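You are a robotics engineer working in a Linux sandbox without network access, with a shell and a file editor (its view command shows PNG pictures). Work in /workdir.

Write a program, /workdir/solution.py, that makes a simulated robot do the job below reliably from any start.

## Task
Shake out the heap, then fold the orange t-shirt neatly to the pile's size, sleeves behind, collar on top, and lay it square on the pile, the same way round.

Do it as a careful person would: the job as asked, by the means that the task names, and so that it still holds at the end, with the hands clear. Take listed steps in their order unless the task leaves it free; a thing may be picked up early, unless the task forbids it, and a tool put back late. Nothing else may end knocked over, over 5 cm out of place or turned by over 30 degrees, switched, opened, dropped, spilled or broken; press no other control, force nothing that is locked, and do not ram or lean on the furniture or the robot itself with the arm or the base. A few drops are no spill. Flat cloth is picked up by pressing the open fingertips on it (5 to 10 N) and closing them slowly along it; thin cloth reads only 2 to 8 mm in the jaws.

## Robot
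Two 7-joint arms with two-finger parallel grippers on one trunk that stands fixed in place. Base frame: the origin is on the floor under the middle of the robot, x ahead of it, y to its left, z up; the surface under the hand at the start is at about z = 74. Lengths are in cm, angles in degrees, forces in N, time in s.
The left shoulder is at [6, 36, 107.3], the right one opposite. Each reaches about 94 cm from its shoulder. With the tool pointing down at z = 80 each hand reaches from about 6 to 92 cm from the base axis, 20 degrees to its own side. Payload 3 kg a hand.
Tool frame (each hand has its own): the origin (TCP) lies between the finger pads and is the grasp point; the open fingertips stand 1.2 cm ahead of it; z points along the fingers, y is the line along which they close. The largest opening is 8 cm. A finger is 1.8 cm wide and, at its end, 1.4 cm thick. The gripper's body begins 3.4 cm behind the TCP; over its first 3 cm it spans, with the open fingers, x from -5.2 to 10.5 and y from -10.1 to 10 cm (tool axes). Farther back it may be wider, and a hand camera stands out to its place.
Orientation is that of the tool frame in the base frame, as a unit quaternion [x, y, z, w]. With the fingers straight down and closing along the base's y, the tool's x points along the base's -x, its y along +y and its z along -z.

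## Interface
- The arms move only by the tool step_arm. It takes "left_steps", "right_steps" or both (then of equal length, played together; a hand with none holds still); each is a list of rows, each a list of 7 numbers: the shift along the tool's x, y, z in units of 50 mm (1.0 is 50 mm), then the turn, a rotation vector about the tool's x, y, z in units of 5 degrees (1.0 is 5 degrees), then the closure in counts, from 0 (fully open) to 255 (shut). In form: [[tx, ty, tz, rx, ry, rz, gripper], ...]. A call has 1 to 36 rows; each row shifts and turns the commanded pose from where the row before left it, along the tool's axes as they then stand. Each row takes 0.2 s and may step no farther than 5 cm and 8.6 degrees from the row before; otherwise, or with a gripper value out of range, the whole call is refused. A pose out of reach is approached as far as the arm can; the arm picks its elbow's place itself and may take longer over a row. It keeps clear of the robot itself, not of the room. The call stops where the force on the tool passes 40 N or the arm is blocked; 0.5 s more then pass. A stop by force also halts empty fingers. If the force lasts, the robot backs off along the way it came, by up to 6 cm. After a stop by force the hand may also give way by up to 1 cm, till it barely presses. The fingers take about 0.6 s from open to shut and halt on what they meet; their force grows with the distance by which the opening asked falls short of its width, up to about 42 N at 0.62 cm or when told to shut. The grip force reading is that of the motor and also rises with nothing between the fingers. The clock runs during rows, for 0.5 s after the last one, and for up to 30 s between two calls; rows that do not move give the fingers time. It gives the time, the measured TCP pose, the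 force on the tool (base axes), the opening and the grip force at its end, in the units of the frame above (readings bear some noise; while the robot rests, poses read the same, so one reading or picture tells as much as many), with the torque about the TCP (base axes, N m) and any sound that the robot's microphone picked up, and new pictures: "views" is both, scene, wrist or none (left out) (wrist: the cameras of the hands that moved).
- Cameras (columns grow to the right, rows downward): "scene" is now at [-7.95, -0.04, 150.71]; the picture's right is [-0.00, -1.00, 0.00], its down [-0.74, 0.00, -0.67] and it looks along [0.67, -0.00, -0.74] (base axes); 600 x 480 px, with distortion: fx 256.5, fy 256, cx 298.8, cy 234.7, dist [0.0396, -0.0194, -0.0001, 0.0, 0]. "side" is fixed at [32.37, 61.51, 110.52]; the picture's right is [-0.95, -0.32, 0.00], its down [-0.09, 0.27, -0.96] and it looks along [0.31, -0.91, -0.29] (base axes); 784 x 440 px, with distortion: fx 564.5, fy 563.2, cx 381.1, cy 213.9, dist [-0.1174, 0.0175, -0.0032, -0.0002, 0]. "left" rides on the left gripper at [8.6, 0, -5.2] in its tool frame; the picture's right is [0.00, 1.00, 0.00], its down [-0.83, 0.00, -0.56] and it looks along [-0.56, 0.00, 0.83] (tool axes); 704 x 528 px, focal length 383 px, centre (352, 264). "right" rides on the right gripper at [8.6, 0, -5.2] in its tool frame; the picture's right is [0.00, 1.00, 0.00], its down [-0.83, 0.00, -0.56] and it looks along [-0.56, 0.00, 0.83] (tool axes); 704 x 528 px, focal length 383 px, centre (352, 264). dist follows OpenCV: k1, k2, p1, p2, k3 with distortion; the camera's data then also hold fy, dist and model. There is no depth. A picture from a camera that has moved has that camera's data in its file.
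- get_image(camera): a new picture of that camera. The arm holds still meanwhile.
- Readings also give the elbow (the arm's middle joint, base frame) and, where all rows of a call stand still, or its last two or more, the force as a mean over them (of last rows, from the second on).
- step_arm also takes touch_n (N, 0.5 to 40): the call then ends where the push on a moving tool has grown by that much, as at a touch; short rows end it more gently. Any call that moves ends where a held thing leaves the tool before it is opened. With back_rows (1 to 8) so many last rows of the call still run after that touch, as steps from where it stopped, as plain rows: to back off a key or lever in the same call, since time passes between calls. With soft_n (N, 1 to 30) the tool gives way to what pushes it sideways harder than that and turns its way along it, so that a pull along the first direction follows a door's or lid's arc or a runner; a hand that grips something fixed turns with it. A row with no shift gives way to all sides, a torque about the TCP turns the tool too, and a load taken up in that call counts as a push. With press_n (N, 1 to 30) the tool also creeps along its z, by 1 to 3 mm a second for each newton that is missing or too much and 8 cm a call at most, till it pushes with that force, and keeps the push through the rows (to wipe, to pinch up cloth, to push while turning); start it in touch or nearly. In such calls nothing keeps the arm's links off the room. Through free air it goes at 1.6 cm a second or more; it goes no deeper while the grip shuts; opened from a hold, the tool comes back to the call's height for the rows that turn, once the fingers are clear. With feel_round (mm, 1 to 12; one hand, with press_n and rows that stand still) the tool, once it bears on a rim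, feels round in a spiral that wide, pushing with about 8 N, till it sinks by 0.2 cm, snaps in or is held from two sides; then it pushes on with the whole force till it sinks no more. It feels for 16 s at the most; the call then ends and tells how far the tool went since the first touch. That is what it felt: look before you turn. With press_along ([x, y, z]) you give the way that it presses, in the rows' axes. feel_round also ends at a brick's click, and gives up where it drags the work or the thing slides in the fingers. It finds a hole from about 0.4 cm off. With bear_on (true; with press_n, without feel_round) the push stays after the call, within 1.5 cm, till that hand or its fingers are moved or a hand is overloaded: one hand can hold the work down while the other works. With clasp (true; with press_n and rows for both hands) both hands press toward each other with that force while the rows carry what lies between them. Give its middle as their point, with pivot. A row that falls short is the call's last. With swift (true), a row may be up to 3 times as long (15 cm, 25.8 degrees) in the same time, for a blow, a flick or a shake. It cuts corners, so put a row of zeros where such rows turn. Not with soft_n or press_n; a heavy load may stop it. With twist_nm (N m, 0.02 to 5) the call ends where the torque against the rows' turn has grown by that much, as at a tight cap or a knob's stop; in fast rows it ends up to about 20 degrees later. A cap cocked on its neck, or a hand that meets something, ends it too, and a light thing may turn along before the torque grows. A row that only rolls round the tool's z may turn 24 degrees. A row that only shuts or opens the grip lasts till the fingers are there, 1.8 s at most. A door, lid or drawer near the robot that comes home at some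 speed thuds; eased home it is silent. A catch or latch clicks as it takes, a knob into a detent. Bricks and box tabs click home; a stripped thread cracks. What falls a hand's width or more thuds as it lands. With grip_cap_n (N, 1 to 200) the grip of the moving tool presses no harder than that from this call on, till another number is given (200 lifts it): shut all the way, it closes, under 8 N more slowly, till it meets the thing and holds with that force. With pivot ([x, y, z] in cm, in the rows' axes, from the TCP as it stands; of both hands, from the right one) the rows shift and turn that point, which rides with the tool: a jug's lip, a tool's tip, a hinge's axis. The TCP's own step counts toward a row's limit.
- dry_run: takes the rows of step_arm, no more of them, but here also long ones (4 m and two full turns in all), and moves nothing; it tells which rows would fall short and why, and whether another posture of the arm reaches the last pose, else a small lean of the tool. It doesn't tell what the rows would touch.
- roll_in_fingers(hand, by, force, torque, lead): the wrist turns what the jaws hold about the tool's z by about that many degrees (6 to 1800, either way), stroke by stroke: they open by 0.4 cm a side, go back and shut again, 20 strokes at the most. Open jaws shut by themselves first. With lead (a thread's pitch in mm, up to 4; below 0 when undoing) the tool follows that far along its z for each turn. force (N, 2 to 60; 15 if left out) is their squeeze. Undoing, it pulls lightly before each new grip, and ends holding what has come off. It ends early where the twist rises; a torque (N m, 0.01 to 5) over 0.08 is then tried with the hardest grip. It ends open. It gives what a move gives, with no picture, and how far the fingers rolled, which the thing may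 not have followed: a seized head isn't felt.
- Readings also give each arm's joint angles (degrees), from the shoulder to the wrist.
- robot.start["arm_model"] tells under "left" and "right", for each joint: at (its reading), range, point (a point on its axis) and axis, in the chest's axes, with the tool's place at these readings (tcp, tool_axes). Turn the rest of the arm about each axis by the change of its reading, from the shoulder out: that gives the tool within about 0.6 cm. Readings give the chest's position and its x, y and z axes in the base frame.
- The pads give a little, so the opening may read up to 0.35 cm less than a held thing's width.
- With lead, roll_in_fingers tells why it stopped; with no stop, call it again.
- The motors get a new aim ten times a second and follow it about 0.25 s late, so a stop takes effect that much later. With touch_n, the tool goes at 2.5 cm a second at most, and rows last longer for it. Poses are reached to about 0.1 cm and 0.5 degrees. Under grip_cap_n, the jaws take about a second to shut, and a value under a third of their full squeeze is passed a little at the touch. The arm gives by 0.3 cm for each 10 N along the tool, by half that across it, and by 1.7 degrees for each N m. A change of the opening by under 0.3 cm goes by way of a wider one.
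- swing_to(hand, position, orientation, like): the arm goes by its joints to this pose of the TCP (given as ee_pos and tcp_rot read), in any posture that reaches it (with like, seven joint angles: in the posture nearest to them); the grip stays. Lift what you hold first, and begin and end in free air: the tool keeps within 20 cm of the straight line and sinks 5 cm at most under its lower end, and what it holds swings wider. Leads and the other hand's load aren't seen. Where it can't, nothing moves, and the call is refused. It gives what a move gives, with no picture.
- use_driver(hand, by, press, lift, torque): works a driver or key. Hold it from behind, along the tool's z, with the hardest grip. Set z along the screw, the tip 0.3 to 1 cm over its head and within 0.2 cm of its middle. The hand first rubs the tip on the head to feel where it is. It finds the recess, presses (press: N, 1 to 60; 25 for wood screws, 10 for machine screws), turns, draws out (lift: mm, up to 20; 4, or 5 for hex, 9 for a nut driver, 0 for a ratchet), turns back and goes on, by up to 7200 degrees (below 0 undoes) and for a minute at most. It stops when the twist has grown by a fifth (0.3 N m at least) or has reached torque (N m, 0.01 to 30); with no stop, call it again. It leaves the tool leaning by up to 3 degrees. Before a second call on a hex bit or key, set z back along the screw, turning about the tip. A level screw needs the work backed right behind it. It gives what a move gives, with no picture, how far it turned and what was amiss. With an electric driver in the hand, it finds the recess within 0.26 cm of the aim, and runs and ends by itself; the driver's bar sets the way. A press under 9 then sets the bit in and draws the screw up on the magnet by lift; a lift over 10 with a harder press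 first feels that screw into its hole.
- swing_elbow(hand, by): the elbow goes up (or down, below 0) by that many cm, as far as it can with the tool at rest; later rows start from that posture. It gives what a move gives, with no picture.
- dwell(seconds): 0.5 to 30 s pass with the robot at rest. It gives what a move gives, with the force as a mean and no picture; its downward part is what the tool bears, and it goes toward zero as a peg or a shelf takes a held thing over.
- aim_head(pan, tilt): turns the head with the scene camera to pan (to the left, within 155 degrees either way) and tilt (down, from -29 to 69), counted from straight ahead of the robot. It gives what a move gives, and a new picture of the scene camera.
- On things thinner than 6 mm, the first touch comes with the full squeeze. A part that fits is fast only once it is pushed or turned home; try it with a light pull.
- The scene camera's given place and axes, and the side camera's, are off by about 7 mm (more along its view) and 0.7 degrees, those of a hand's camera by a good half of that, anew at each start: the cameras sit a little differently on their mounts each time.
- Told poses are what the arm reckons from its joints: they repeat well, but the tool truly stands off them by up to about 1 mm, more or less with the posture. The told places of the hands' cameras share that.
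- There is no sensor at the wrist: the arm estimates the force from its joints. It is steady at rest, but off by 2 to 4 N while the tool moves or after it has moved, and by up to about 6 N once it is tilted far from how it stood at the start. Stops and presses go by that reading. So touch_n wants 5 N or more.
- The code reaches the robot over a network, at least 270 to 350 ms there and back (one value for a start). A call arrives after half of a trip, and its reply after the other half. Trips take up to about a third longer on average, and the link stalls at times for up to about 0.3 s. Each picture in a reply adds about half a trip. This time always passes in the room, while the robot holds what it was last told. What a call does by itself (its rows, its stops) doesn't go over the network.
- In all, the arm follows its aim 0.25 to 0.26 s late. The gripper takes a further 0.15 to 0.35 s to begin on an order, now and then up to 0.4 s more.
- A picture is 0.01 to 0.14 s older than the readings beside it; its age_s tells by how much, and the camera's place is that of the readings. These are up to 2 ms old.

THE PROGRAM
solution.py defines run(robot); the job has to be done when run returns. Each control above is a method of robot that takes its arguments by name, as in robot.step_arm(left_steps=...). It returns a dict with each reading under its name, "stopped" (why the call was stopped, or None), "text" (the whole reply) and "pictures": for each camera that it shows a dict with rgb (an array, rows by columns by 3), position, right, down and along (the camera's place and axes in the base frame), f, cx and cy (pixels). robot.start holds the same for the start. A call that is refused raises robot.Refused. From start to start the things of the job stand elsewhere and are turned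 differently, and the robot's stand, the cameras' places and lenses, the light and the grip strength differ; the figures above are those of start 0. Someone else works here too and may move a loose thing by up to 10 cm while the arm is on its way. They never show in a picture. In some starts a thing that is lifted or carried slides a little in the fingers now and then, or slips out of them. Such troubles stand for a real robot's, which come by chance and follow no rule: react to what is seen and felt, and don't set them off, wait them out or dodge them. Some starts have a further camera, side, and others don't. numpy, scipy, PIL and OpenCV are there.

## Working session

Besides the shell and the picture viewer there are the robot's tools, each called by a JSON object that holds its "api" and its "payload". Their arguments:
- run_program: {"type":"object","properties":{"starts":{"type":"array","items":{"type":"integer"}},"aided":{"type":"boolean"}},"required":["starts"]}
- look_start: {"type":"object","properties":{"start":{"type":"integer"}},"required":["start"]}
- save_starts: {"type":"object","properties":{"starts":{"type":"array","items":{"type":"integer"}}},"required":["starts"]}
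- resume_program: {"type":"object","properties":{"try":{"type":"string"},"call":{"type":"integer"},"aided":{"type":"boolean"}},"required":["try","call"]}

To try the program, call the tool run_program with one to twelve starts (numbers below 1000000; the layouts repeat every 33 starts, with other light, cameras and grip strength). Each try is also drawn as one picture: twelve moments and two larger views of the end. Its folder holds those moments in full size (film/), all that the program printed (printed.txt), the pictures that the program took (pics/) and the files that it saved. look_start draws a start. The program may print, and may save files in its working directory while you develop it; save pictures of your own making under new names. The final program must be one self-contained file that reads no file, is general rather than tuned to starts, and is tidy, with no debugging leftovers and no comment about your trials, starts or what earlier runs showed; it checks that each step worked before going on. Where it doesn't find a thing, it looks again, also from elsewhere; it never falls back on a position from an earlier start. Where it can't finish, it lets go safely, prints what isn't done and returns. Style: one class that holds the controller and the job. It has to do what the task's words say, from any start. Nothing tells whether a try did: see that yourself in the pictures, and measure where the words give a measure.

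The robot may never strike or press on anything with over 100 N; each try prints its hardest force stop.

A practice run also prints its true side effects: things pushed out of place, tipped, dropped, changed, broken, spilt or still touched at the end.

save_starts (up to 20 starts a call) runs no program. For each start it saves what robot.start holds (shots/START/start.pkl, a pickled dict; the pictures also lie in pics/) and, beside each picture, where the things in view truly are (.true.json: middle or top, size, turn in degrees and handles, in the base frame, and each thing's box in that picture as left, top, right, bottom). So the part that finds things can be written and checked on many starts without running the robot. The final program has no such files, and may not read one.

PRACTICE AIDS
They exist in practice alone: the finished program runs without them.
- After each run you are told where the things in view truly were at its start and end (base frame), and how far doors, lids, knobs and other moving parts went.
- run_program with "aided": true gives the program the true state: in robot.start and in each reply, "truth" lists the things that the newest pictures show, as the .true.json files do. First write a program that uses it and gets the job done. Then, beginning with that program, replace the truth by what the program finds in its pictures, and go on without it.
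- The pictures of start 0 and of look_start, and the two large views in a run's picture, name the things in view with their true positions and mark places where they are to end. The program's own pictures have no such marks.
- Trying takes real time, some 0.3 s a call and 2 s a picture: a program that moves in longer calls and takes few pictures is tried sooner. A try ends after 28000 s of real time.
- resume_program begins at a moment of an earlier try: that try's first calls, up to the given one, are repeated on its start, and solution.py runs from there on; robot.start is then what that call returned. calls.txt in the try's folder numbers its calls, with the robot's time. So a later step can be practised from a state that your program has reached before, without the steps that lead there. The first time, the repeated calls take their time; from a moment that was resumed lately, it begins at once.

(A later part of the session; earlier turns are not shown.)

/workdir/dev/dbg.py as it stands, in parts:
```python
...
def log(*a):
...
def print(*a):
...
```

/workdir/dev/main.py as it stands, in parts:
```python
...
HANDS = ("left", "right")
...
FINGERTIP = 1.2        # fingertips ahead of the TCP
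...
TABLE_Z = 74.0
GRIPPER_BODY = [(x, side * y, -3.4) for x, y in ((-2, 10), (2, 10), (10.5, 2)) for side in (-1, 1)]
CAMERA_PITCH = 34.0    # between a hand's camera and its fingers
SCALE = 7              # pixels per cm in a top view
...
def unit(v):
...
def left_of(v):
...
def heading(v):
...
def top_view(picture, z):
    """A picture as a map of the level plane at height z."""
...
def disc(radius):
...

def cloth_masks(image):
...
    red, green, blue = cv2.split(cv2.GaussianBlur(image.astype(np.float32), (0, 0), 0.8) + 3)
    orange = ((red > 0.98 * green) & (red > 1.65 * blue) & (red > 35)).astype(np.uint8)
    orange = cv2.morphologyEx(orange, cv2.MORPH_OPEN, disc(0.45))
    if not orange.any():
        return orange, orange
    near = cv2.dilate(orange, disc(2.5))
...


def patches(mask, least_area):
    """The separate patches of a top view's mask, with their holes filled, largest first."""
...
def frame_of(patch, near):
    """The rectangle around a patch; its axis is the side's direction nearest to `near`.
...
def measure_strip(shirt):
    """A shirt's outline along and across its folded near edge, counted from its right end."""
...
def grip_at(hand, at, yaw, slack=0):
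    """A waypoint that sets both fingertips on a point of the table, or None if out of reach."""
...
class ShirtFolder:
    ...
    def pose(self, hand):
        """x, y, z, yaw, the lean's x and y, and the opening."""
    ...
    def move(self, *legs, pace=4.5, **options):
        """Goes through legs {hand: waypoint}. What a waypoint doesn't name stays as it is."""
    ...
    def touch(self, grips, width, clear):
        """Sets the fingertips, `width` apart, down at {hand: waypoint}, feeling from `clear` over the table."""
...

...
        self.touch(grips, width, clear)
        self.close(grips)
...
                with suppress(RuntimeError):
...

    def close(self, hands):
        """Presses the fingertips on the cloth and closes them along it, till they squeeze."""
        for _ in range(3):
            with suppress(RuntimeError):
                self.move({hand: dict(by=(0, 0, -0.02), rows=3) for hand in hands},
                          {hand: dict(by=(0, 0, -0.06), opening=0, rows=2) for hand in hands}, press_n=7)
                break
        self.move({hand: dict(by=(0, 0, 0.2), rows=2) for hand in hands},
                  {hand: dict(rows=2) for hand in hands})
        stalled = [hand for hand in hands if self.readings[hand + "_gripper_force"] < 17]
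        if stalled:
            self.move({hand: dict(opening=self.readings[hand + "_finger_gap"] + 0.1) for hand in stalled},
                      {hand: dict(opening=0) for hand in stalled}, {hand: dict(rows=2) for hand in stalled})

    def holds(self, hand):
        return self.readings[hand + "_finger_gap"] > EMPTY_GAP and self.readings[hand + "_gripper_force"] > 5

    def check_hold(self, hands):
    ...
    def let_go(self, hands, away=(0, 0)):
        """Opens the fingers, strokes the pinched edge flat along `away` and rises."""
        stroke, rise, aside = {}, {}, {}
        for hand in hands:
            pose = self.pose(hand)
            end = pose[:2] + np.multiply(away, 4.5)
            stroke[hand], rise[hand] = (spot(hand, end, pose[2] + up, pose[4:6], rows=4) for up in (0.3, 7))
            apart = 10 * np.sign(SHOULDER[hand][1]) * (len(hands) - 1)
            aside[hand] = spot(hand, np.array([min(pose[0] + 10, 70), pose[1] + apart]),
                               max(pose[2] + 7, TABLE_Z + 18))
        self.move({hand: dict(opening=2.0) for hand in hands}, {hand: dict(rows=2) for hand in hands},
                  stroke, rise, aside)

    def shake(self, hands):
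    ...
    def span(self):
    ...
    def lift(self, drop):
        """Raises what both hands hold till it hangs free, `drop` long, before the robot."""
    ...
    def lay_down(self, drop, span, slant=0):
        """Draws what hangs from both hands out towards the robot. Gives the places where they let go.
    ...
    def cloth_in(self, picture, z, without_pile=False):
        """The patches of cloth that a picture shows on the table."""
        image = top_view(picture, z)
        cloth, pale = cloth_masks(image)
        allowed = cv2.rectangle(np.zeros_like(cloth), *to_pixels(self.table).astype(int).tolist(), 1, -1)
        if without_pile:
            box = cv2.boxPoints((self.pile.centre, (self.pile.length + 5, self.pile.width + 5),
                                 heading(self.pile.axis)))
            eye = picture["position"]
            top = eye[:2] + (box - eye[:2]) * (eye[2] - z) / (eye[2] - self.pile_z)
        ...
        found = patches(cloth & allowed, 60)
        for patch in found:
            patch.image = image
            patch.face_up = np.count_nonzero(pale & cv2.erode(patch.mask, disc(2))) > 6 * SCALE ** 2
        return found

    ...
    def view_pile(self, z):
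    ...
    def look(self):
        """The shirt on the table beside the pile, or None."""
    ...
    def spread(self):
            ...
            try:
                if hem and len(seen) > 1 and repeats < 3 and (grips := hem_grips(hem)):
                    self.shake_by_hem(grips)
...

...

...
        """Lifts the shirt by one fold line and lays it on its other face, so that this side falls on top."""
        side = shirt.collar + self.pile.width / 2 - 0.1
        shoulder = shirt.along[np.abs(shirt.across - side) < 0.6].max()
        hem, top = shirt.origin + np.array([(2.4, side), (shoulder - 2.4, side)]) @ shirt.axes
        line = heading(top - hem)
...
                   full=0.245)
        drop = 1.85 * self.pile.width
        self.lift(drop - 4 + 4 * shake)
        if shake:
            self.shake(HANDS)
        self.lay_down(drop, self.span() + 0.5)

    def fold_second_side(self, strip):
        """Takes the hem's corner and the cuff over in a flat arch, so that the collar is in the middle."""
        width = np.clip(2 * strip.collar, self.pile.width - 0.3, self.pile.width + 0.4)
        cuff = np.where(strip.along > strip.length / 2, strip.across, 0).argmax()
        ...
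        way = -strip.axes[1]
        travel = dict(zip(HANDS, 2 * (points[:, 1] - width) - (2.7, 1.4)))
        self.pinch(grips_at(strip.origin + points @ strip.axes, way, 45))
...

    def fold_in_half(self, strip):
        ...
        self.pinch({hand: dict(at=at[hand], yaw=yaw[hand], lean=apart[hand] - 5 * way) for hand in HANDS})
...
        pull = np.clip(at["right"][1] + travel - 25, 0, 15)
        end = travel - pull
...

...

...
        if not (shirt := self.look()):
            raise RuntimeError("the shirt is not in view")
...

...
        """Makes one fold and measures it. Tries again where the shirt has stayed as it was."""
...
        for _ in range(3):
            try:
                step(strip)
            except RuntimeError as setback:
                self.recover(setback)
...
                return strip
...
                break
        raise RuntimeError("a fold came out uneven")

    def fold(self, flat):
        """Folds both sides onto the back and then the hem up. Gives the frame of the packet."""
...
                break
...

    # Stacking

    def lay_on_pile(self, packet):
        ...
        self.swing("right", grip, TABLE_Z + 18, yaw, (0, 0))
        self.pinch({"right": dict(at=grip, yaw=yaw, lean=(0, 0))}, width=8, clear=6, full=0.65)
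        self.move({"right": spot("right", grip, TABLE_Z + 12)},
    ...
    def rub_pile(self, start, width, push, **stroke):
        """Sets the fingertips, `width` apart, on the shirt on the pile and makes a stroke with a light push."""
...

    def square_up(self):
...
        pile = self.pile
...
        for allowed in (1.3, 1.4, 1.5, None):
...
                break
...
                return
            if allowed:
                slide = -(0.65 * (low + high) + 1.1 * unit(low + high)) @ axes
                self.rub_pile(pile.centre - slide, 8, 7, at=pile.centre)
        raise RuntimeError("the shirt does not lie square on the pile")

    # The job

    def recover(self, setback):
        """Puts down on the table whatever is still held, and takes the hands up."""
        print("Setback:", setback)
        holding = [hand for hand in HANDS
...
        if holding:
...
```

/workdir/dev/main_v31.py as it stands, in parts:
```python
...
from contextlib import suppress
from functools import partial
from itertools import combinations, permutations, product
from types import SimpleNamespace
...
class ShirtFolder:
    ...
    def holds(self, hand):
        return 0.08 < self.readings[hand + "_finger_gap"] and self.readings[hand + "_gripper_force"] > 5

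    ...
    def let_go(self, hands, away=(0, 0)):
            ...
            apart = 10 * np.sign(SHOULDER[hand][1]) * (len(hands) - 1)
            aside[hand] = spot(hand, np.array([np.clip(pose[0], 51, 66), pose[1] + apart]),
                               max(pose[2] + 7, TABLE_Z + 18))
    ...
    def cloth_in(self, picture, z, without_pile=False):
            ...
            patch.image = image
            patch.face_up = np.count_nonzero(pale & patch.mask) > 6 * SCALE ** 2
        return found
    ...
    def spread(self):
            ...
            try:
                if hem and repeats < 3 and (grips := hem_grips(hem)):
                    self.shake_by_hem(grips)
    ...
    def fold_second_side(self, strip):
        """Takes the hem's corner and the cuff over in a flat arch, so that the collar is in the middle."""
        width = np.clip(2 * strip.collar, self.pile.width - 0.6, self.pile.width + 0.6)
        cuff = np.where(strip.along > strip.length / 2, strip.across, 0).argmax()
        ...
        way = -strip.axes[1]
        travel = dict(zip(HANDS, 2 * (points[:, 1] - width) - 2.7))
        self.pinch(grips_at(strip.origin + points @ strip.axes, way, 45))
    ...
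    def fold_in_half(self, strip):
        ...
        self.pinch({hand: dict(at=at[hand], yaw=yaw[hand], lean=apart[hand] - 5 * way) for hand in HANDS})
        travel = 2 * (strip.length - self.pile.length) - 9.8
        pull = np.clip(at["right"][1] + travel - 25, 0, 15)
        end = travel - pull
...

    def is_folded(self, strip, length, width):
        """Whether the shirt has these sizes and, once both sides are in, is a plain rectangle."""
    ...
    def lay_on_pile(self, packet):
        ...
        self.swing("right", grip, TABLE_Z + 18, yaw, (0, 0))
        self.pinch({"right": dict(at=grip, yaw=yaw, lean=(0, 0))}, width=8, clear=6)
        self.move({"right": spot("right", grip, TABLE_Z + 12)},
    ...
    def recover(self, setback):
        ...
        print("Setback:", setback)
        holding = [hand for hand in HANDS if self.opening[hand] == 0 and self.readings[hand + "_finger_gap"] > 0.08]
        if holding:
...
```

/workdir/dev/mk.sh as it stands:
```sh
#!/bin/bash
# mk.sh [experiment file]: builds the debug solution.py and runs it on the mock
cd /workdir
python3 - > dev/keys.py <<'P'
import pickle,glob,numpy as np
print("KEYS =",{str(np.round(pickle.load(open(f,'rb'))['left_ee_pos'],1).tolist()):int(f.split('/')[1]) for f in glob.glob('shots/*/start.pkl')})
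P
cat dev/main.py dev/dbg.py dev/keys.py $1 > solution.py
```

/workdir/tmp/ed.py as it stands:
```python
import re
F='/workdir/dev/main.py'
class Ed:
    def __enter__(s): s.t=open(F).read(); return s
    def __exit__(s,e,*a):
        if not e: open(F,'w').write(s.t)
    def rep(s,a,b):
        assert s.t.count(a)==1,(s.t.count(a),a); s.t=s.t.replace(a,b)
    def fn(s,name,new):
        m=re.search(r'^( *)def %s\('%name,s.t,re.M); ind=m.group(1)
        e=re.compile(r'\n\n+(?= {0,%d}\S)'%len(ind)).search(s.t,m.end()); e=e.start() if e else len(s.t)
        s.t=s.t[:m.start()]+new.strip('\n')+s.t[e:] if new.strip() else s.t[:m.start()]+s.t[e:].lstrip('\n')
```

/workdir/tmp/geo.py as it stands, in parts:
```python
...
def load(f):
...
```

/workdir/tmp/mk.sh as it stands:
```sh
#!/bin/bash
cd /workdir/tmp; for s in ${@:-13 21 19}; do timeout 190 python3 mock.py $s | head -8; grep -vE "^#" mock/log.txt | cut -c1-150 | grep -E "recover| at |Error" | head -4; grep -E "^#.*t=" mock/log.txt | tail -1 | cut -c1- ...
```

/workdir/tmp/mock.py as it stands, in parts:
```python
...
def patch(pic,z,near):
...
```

View /workdir/tmp/m.png

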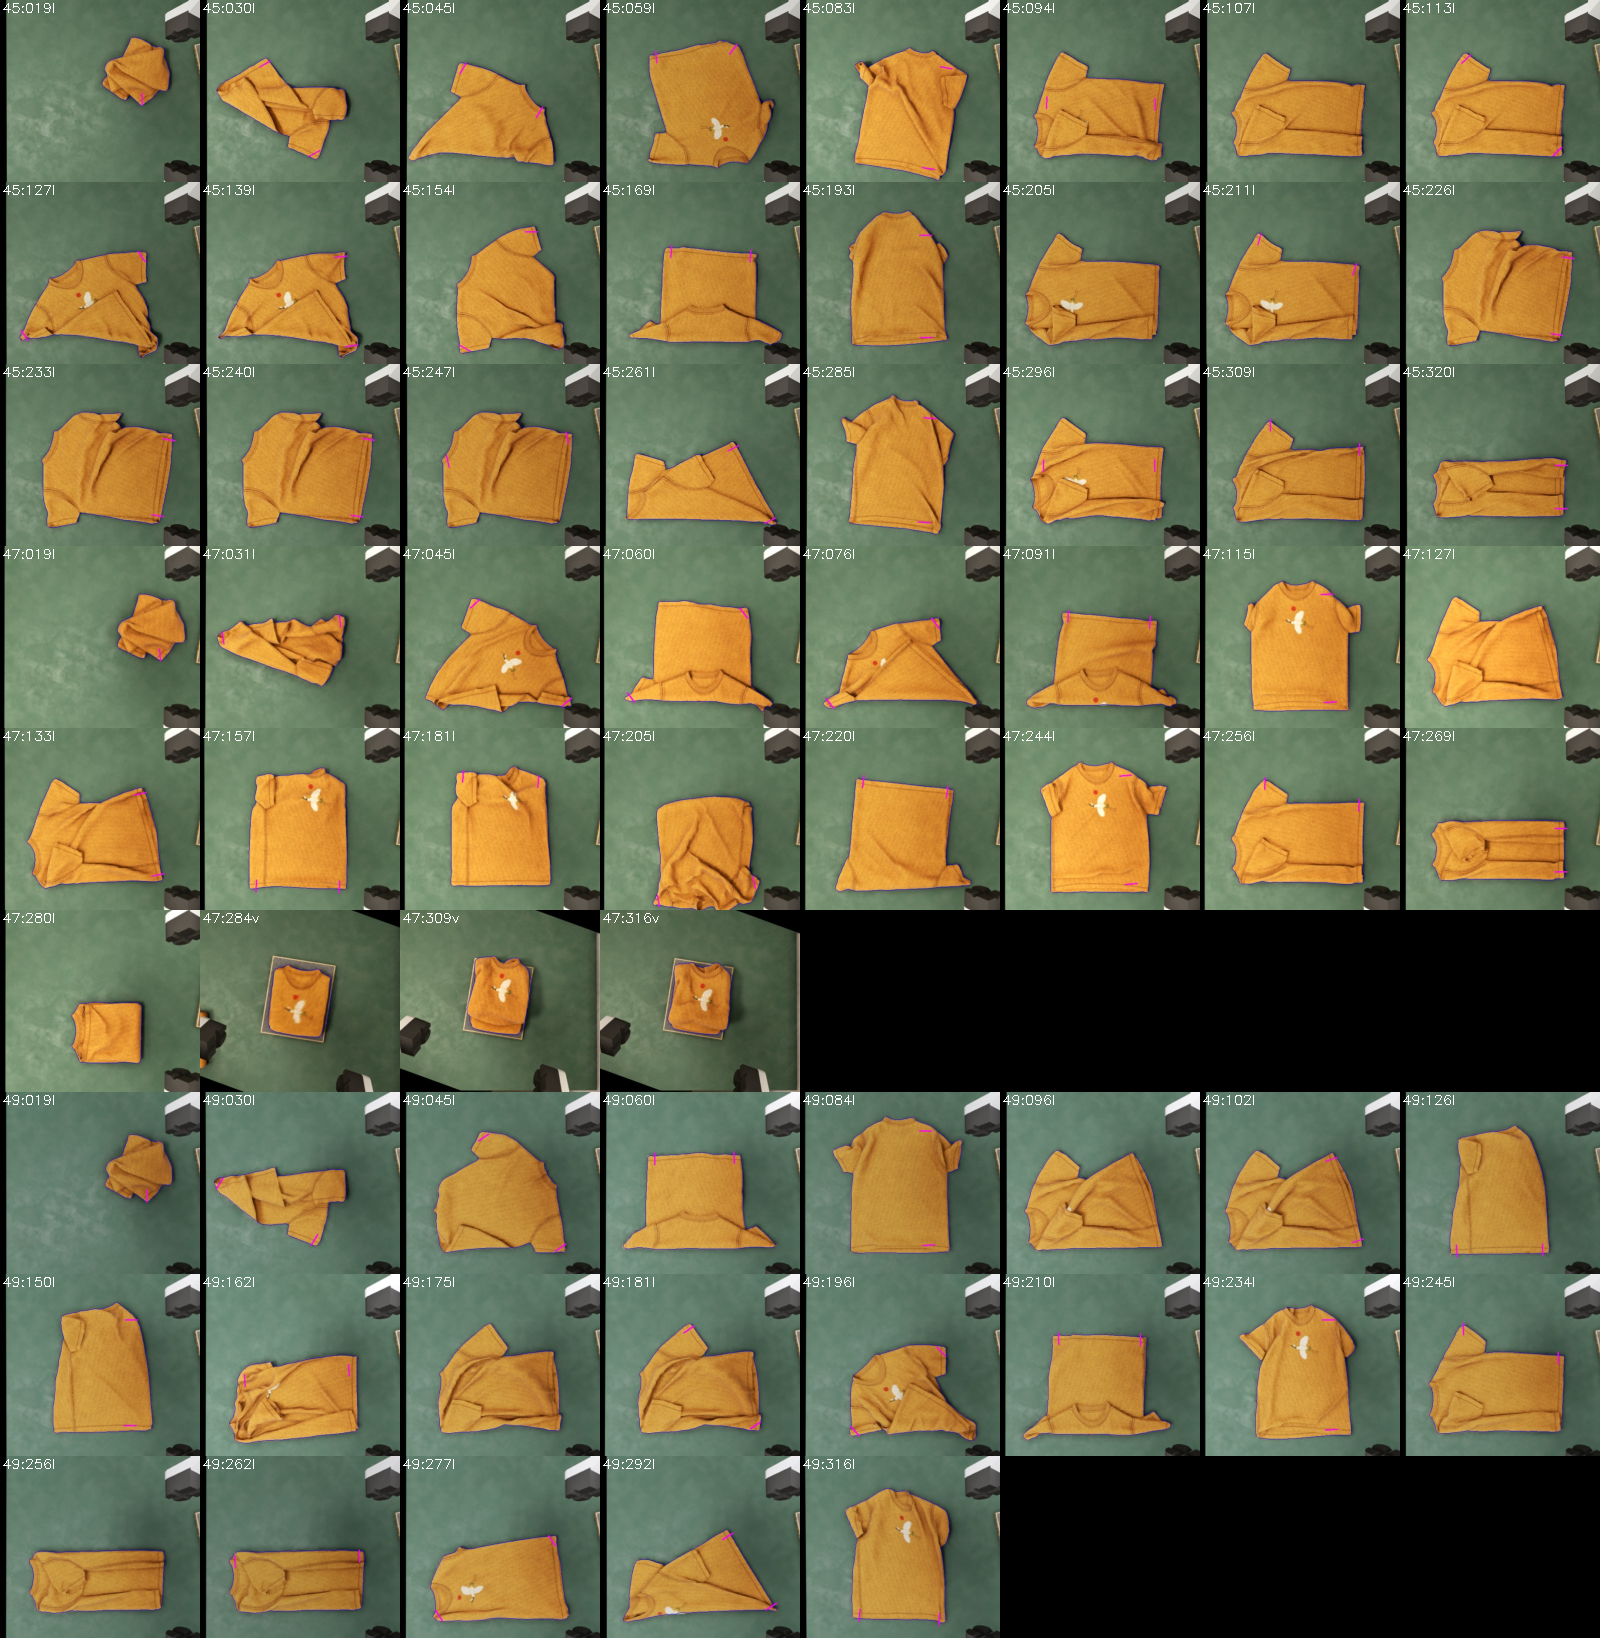

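```bash
cd /workdir && cp dev/main.py dev/main_v31.py && cd tmp && cat > e6.py <<'E'
from ed import Ed
with Ed() as e:
    e.fn('cloth_masks','''
def cloth_masks(image):
    """Where a top view shows orange cloth, print included, and where it is as pale as the print."""
    red, green, blue = cv2.split(cv2.GaussianBlur(image.astype(np.float32), (0, 0), 0.8) + 3)
    orange = ((red > 0.98 * green) & (red > 1.65 * blue) & (red > 35)).astype(np.uint8)
    orange = cv2.morphologyEx(orange, cv2.MORPH_OPEN, disc(0.45))
    if not orange.any():
        return orange, orange
    near = cv2.dilate(orange, disc(2.5))
    pale = near & (red > 0.8 * np.median(red[orange > 0])) & (blue > 0.55 * red)
    warmer_than_table = red > 1.13 * np.median((red / green)[near > orange]) * green
    printed = cv2.morphologyEx(pale & warmer_than_table, cv2.MORPH_OPEN, disc(0.3))
    return cv2.morphologyEx(orange | printed, cv2.MORPH_CLOSE, disc(0.6)), pale
''')
    e.rep("np.count_nonzero(pale & patch.mask) > 6 * SCALE ** 2","np.count_nonzero(pale & cv2.erode(patch.mask, disc(2))) > 6 * SCALE ** 2")
    e.fn('pinch','''
    def pinch(self, grips, width=4.0, clear=4.5, full=EMPTY_GAP):
        """Pinches the cloth up. A hand that holds less than `full` bites again, wider."""
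        self.touch(grips, width, clear)
        self.close(grips)
        for wider in (1.5, 2.5):
            if thin := [hand for hand in grips if self.readings[hand + "_finger_gap"] < full]:
                with suppress(RuntimeError):
                    self.move({hand: dict(opening=min(width + wider, 8), rows=4) for hand in thin})
                self.close(thin)
        self.check_hold(grips)
''')
    e.rep('''{hand: dict(rows=2) for hand in stalled})
        self.check_hold(hands)
''','''{hand: dict(rows=2) for hand in stalled})
''')
    e.rep('return 0.08 < self.readings[hand + "_finger_gap"] and','return self.readings[hand + "_finger_gap"] > EMPTY_GAP and')
    e.rep('''holding = [hand for hand in HANDS if self.opening[hand] == 0 and self.readings[hand + "_finger_gap"] > 0.08]''',
          '''holding = [hand for hand in HANDS
                   if self.opening[hand] == 0 and self.readings[hand + "_finger_gap"] > EMPTY_GAP]''')
    e.rep('TABLE_Z = 74.0\n','EMPTY_GAP = 0.08       # shut fingers that read less hold nothing\nTABLE_Z = 74.0\n')
    e.rep('np.array([np.clip(pose[0], 51, 66), pose[1] + apart])','np.array([min(pose[0] + 10, 70), pose[1] + apart])')
    e.rep('if hem and repeats < 3 and','if hem and len(seen) > 1 and repeats < 3 and')
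    e.fn('fold_first_side','''
    def fold_first_side(self, shirt, shake):
        """Lifts the shirt by one fold line and lays it on its other face, so that this side falls on top."""
        side = shirt.collar + self.pile.width / 2 - 0.1
        shoulder = shirt.along[np.abs(shirt.across - side) < 0.6].max()
        hem, top = shirt.origin + np.array([(2.4, side), (shoulder - 2.4, side)]) @ shirt.axes
        line = heading(top - hem)
        self.pinch({"left": grip_at("left", top, line - 180, 30), "right": grip_at("right", hem, line, 30)},
                   full=0.245)
        drop = 1.85 * self.pile.width
        self.lift(drop - 4 + 4 * shake)
        if shake:
            self.shake(HANDS)
        self.lay_down(drop, self.span() + 0.5)
''')
    e.rep('self.pile.width - 0.6, self.pile.width + 0.6)','self.pile.width - 0.3, self.pile.width + 0.4)')
    e.rep('2 * (points[:, 1] - width) - 2.7))','2 * (points[:, 1] - width) - (2.7, 1.4)))')
    e.rep('''        travel = 2 * (strip.length - self.pile.length) - 9.8
''','''        short_of_collar = np.clip(2 * self.pile.length - strip.length + 1.8, 2.3, 3.2)
        travel = strip.length - short_of_collar - 7
''')
    e.fn('is_folded','''
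    def misfit(self, strip, length, width):
        """By how much the shirt is off these sizes; no plain rectangle with both sides in is far off."""
        errors = [strip.length - length, strip.hem_width - width, strip.waist_width - width]
        if width < self.pile.width + 2:
            errors += [strip.frame.width - width, 0 if strip.frame.fill > 0.88 else np.inf]
        return np.abs(errors).max()

    def look_at_fold(self):
        if not (shirt := self.look()):
            raise RuntimeError("the shirt is not in view")
        return measure_strip(shirt)
''')
    e.fn('fold_to','''
    def fold_to(self, step, strip, length):
        """Makes one fold and measures it. Tries again where the shirt has stayed as it was."""
        before = strip.length, strip.hem_width
        for _ in range(3):
            try:
                step(strip)
            except RuntimeError as setback:
                self.recover(setback)
            strip = self.look_at_fold()
            if self.misfit(strip, length, self.pile.width) < 2.2:
                return strip
            if self.misfit(strip, *before) > 2.2:
                break
        raise RuntimeError("a fold came out uneven")
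''')
    e.fn('fold','''
    def fold(self, flat):
        """Folds both sides onto the back and then the hem up. Gives the frame of the packet."""
        strip, face_up = flat, flat.face_up
        width = (flat.hem_width + self.pile.width) / 2
        for lifts in range(6):
            self.fold_first_side(strip, shake=lifts > 0)
            length, strip = strip.length, self.look_at_fold()
            face_up = strip.face_up or not face_up
            misfit = self.misfit(strip, length, width)
            centred = abs(strip.collar - self.pile.width / 2) < 1.3 + 0.1 * lifts
            if misfit < 2.2 and centred and not face_up:
                strip = self.fold_to(self.fold_second_side, strip, strip.length)
                return self.fold_to(self.fold_in_half, strip, self.pile.length).frame
            if misfit > 3.8:
                break
        raise RuntimeError("the first fold came out uneven")
''')
    e.rep('from functools import partial\n','')
    e.fn('square_up','''
    def square_up(self):
        """Checks the shirt on the pile, and slides it under the fingertips till no edge overhangs."""
        pile = self.pile
        axes, size = np.array([pile.axis, left_of(pile.axis)]), np.array([pile.length, pile.width])
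        for allowed in (1.3, 1.4, 1.5, None):
            shirt = self.view_pile(self.pile_z + 1.5)
            low, high = np.percentile((shirt.outline - pile.centre) @ axes.T, [1, 99], axis=0)
            overhang = np.max(np.array([-low, high]) - size / 2)
            frame = frame_of(shirt, heading(pile.axis))
            if not shirt.face_up or overhang > 3.2:
                break
            if overhang < (allowed or 2.0) and np.abs((frame.length, frame.width) - size).max() < 2.1:
                return
            if allowed:
                slide = -(0.65 * (low + high) + 1.1 * unit(low + high)) @ axes
                self.rub_pile(pile.centre - slide, 8, 7, at=pile.centre)
        raise RuntimeError("the shirt does not lie square on the pile")
''')
    e.rep('lean=(0, 0))}, width=8, clear=6)','lean=(0, 0))}, width=8, clear=6, full=0.65)')
E
python3 e6.py && cd .. && sed -i 's/LIMIT = 1000/LIMIT = 1300/' dev/dbg.py && dev/mk.sh && tmp/mk.sh 13; cat tmp/mock.py | head -70
```

```text
#178 [7s t=382.9] swing | r [59.4, -33.1, 118.0] F[0, 0, 0] 
import sys,pickle,json,runpy,numpy as np,os,cv2
sys.path.insert(0,'/workdir/dev')
from geo import load
import main as M, kin
from scipy.spatial.transform import Rotation as Rot
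def patch(pic,z,near):
    im=M.top_view(pic,z); p=min(M.patches(M.cloth_masks(im)[0],100),key=lambda p:np.linalg.norm(p.centre-near)); return im,cv2.dilate(p.mask,M.disc(.5))
def poly(P):
    im=np.zeros((770,1400,3),np.uint8); im[:]=(230,150,50); return im,cv2.fillPoly(im[...,0]*0,[M.to_pixels(P).astype(np.int32)],1)
class Mock:
    class Refused(Exception): pass
    def __init__(s,no):
        s.start=pickle.load(open(f'/workdir/shots/{no}/start.pkl','rb')); s.r=dict(s.start); sc=s.start['pictures']['scene']
        s.pc=np.array(json.load(open('/workdir/tmp/tab.json'))[str(no)][1]); s.pile=patch(sc,79.2,s.pc); s.pile=(s.pile[0],cv2.erode(s.pile[1],M.disc(1.2))); s.dy=max(s.pc[1]+45,6)-13
        import glob; L=sorted(glob.glob('/workdir/runs/008_start13/pics/*left.png'))
        s.states=[patch(sc,77,s.pc+[0,35])]+[patch(load(f),74.3,[60,13]) for f in L[1:]+['/workdir/runs/009_start13/pics/042_left.png']*3]
        s.states+=[poly([(38,-8),(64,-8),(64,15),(69,15),(72,22),(58,32),(52,35),(47.5,33),(43,35),(38,32)]),poly([(38,-8),(57,-8),(57,32),(52,35),(47.5,33),(43,35),(38,32)]),poly([(38,-9),(57,-9),(57,13),(38,13)]),poly([(0,0),(1,1),(0,1)])]
        s.k=0; s.q={h:np.array(kin.M[h]['at'],float) for h in M.HANDS}; s.shut=False
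    def step_arm(s,views=None,swift=False,**kw):
        r=s.r=dict(s.r); r['stopped']=None
        for h in M.HANDS:
            rows=kw.get(h+'_steps')
            if rows is None: continue
            assert 1<=len(rows)<=36; json.dumps(rows)
            p=np.array(r[h+'_ee_pos']); R=Rot.from_quat(r[h+'_tcp_rot']); worst=0
            for w in rows:
                k=3 if swift else 1
                assert np.linalg.norm(w[:3])<=k and np.linalg.norm(w[3:6])*5<=8.6*k and 0<=w[6]<=255,w
                p=p+R.apply(w[:3])*5; R=R*Rot.from_rotvec(np.radians(w[3:6])*5)
                s.q[h],e,_=kin.ik(h,p,R,s.q[h]*.9+.1*np.array(kin.M[h]['at']))
                if e>.02: s.q[h],e,_=kin.ik(h,p,R,np.r_[kin.M[h]['at'][:6],-45])
                if e>.02 and e>worst: worst=e; wp=p
                if 'touch_n' in kw and (p[2]>100 or p[2]<80.5 and np.linalg.norm(p[:2]-s.pc)<8): r['stopped']='force changed by as much as was asked'; break
            if worst: print('IK',h,wp.round(),round(worst,2),s.q[h].round())
            if p[2]<75.4: p[2]=75.4
            r[h+'_ee_pos']=p.round(2).tolist(); r[h+'_tcp_rot']=R.as_quat().tolist(); r[h+'_finger_gap']=max(.3,round(8*(1-w[6]/255),2)); n=len(rows); r[h+'_gripper_force']=40*(w[6]>250)
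        shut=min(r[h+'_finger_gap'] for h in M.HANDS)<.5
        if s.shut and not shut: s.k=min(s.k+1,len(s.states)-1)
        s.shut=shut
        r['time']=round(r['time']+n*.2+.9,1); r['pictures']={}
        return r
    def get_image(s,camera):
        p=dict(s.start['pictures'][camera])
        if camera in M.HANDS:
            R=Rot.from_quat(s.r[camera+'_tcp_rot']); p.update(position=(s.r[camera+'_ee_pos']+R.apply([8.6,0,-5.2])).tolist(),right=R.apply([0,1,0]).tolist(),down=R.apply([-.829,0,-.559]).tolist(),along=R.apply([-.559,0,.829]).tolist())
            v,u=np.indices((528,704)); ray=(u-349)[...,None]/383*p['right']+(v-262)[...,None]/383*p['down']+p['along']; p.update(f=383,cx=352,cy=264)
            out=np.zeros((528,704,3),np.uint8); out[:]=(100,140,115)
            for (im,m),z,dy in((s.states[s.k],74.4,s.dy*(s.k>0)),(s.pile,79.2,0)):
                q=M.to_pixels((p['position']+ray*(z-p['position'][2])/ray[...,2:])[...,:2]-[0,dy]).astype(np.float32)
                k=cv2.remap(m,q[...,0],q[...,1],0)>0; out[k]=cv2.remap(im,q[...,0],q[...,1],cv2.INTER_CUBIC)[k]
            p['rgb']=out
        return {'pictures':{camera:p},'stopped':None,'text':''}
    def swing_to(s,hand,position,orientation,like):
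        json.dumps([position,orientation,like]); s.r={**s.r,hand+'_ee_pos':position,hand+'_tcp_rot':orientation,'stopped':None,'pictures':{}}; return s.r
    def aim_head(s,**k): return {**s.r,'pictures':s.start['pictures']}
    def dwell(s,**k): return s.r
if __name__=='__main__':
    os.makedirs('/workdir/tmp/mock',exist_ok=True); os.chdir('/workdir/tmp/mock'); os.system('rm -f *')
    runpy.run_path('/workdir/solution.py')['run'](Mock(int(sys.argv[1]) if sys.argv[1:] else 13))
```

```bash
cd /workdir && cat > tmp/t15.py <<'E'
# print area on all hand pictures of some runs
import sys,glob,re,ast,numpy as np,cv2
sys.path[:0]=['/workdir/dev','/workdir/tmp']
from geo import *
from main import *
from multiprocessing import Pool
def one(d):
    o=d.split('/')[-1]
    for cam,z in(('left',74.5),('right',80)):
        o+=' |'
        for f in sorted(glob.glob(d+f'/pics/*_{cam}.png'))[1:]:
            im=top_view(load(f),z); c,p=cloth_masks(im); P=patches(c,150)
            if not P: o+=' -'; continue
            o+=' %d'%(np.count_nonzero(p&cv2.erode(P[0].mask,disc(2)))/49)
    return o
with Pool(6) as p:
    for o in p.map(one,sorted(glob.glob('/workdir/runs/031_start*')+glob.glob('/workdir/runs/028_start*'))): print(o)
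E
timeout 550 python3 tmp/t15.py
```

```text
028_start0 | 20 0 0 0 0 8 0 0 0 13 0 0 0 | 16 17 17 17 18 18 18
028_start1 | 0 0 0 0 0 18 1 0 0 8 0 0 0 | 14 15 15 15 16 17
028_start11 | 20 0 0 0 18 10 0 0 0 9 0 0 0 0 21 22 | 18 18 18
028_start13 | 14 0 0 0 0 0 0 0 0 0 0 | 15 16 16 16 17 17
028_start2 | 17 0 0 0 16 0 0 0 16 0 0 0 | 15 16 16 16 18
028_start21 | 17 16 0 0 0 2 0 0 0 13 0 3 0 14 | 13 14 14
028_start24 | 20 0 0 0 0 0 6 0 17 0 0 0 0 | 13 15 15 15 16 16
028_start3 | 17 0 0 0 0 0 0 2 0 0 0 | 14 15 15 15 16 16
028_start5 | 19 0 0 0 0 0 18 0 15 0 0 0 | 17 18 18 18 19 19 18
028_start6 | 19 0 0 0 0 16 15 4 0 3 0 0 0 17 0 16 | 13 14 14 14
028_start7 | 0 0 0 0 0 0 0 0 0 9 0 0 0 | 14 15 15 15 17
028_start8 | 18 0 0 0 0 0 0 0 0 0 0 | 13 14 14 14 16 16
031_start39 | 21 0 0 0 0 0 0 1 0 0 0 - - 0 12 0 0 10 18 0 18 18 0 0 | 14 15 15 15 17 17
031_start42 | 18 0 0 0 18 0 0 0 0 0 0 | 15 16 15 16 17 15
031_start43 | 18 0 0 0 16 0 17 17 0 0 0 | 14 15 15 15 17
031_start45 | 16 0 0 0 0 16 0 0 0 0 11 11 0 0 0 15 15 0 0 0 0 0 0 7 0 0 | 13 14 14
031_start47 | 17 16 0 0 16 0 2 0 17 0 0 16 10 0 0 16 0 0 0 - - | 11 13 13 13 16 15
031_start49 | 20 0 0 0 0 0 0 1 1 0 0 4 0 0 12 0 18 0 0 0 18 1 15 | 14 15 15
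031_start51 | 0 0 0 0 19 0 20 20 0 0 0 - - - 0 | 16 17 17 17 18 18
031_start53 | 12 0 0 0 0 0 0 6 0 0 0 - - 0 6 | 13 13 13 13 16 15 14 14
031_start55 | 20 0 0 0 0 0 0 3 0 0 0 | 15 16 16 17 18 18
031_start56 | 18 0 0 0 0 0 0 7 0 0 0 - - - 1 | 14 15 15 15 16 16
031_start58 | 18 0 0 0 0 0 0 4 0 0 0 | 15 16 16 16 18 18
031_start60 | 18 0 0 0 0 0 0 19 0 0 0 0 0 0 | 16 16 16 16 17 17
```

```bash
cd /workdir && for s in 39 42 43 47 51 53 55 56 58 60; do python3 - <<E
import re,ast
L=open('runs/031_start$s/log.txt').read(); z=ast.literal_eval(re.findall(r'  state (.*)',L)[1])['pile_z']
L=L.split('\n'); o=[]
for i,l in enumerate(L):
    if '] touch ' in l and '] rub_pile' in ''.join(L[i+1:i+2]):
        f=lambda m:re.search(r'r \[[^,]+, [^,]+, ([\d.]+)\] F\[.*?, .*?, (.*?)\]',m).groups()
        o.append('%s/%s>%s/%s'%(*f(l),*f(L[i+1])))
s=[l for l in L if '] survey' in l][1]
print($s,z,s[s.index('F['):][:14],s[-28:],*o)
E
done
```

```text
39 79.16 F[1, 0, 1] g3. l changed by as much as was  81.6/4>81.6/3 81.6/4>81.6/3 81.6/4>81.4/7
42 79.12 F[-1, 0, 1] g3 l changed by as much as was  81.3/4>81.4/3 81.4/5>81.6/3 81.4/5>81.2/7 81.5/4>81.3/8
43 78.72 F[-1, -1, 5] g l changed by as much as was  81.2/4>81.3/3 81.5/2>81.5/2 81.3/2>81.2/8
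47 79.11 F[1, 1, 4] g3. l changed by as much as was  82.2/6>82.3/4 81.8/5>82.1/3 81.2/5>80.8/7 81.7/7>81.6/7
51 79.13 F[0, -1, 0] g3 l changed by as much as was  81.1/2>81.2/4 81.3/2>81.4/3 81.4/2>81.2/7
53 78.64 F[-1, 0, 1] g3 l passed its limit at 40 N ( 80.9/-1>81.0/3 81.2/2>81.3/2 81.2/2>81.1/8 81.4/1>81.1/7 81.3/2>81.1/7
55 79.1 F[0, 0, 3] g3. l changed by as much as was  81.1/2>81.3/3 81.2/4>81.4/4 81.4/3>81.3/8 81.6/3>81.4/7
56 78.71 F[-2, 2, 5] g2 l passed its limit at 40 N ( 81.3/2>81.4/3 81.4/3>81.4/2 81.5/2>81.3/8
58 78.83 F[-1, -1, 4] g l changed by as much as was  81.3/2>81.4/3 81.4/3>81.4/2 81.4/2>81.3/8 81.6/2>81.4/8
60 79.15 F[1, 0, 0] g3. l changed by as much as was  80.9/2>81.0/4 81.1/1>81.2/4 81.3/2>81.1/8 81.5/1>81.3/7
```

```bash
cd /workdir/tmp && cat > e7.py <<'E'
from ed import Ed
with Ed() as e:
    e.rep('pace=0.4, touch_n=6)','pace=0.25, touch_n=6)')
    e.rep('''axis=axis, length=length, width=width,
                           fill=''','''axis=axis, length=length, width=width, area=patch.area,
                           fill=''')
    e.rep('''and slides it under the fingertips till no edge overhangs."""''','''and slides it under the fingertips till no edge overhangs.

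        Mapped at the shirt's height, the bare pile would look smaller than it is.
        """''')
    e.rep('if not shirt.face_up or overhang > 3.2:','if not shirt.face_up or shirt.area < 0.9 * pile.area or overhang > 3.2:')
E
python3 e7.py && cd .. && dev/mk.sh && tmp/mk.sh 21
```

```text
EXC TimeoutError('sim limit')
  > recover ['the shirt does not lie square on the pile'] {}
    at ['run', 'square_up'] | []
  > recover ['the shirt would not come flat'] {}
    at ['run', 'spread'] | []
#733 [26s t=1305.5] touch | r [56.1, -15.0, 80.3] F[0, 0, 0]
```

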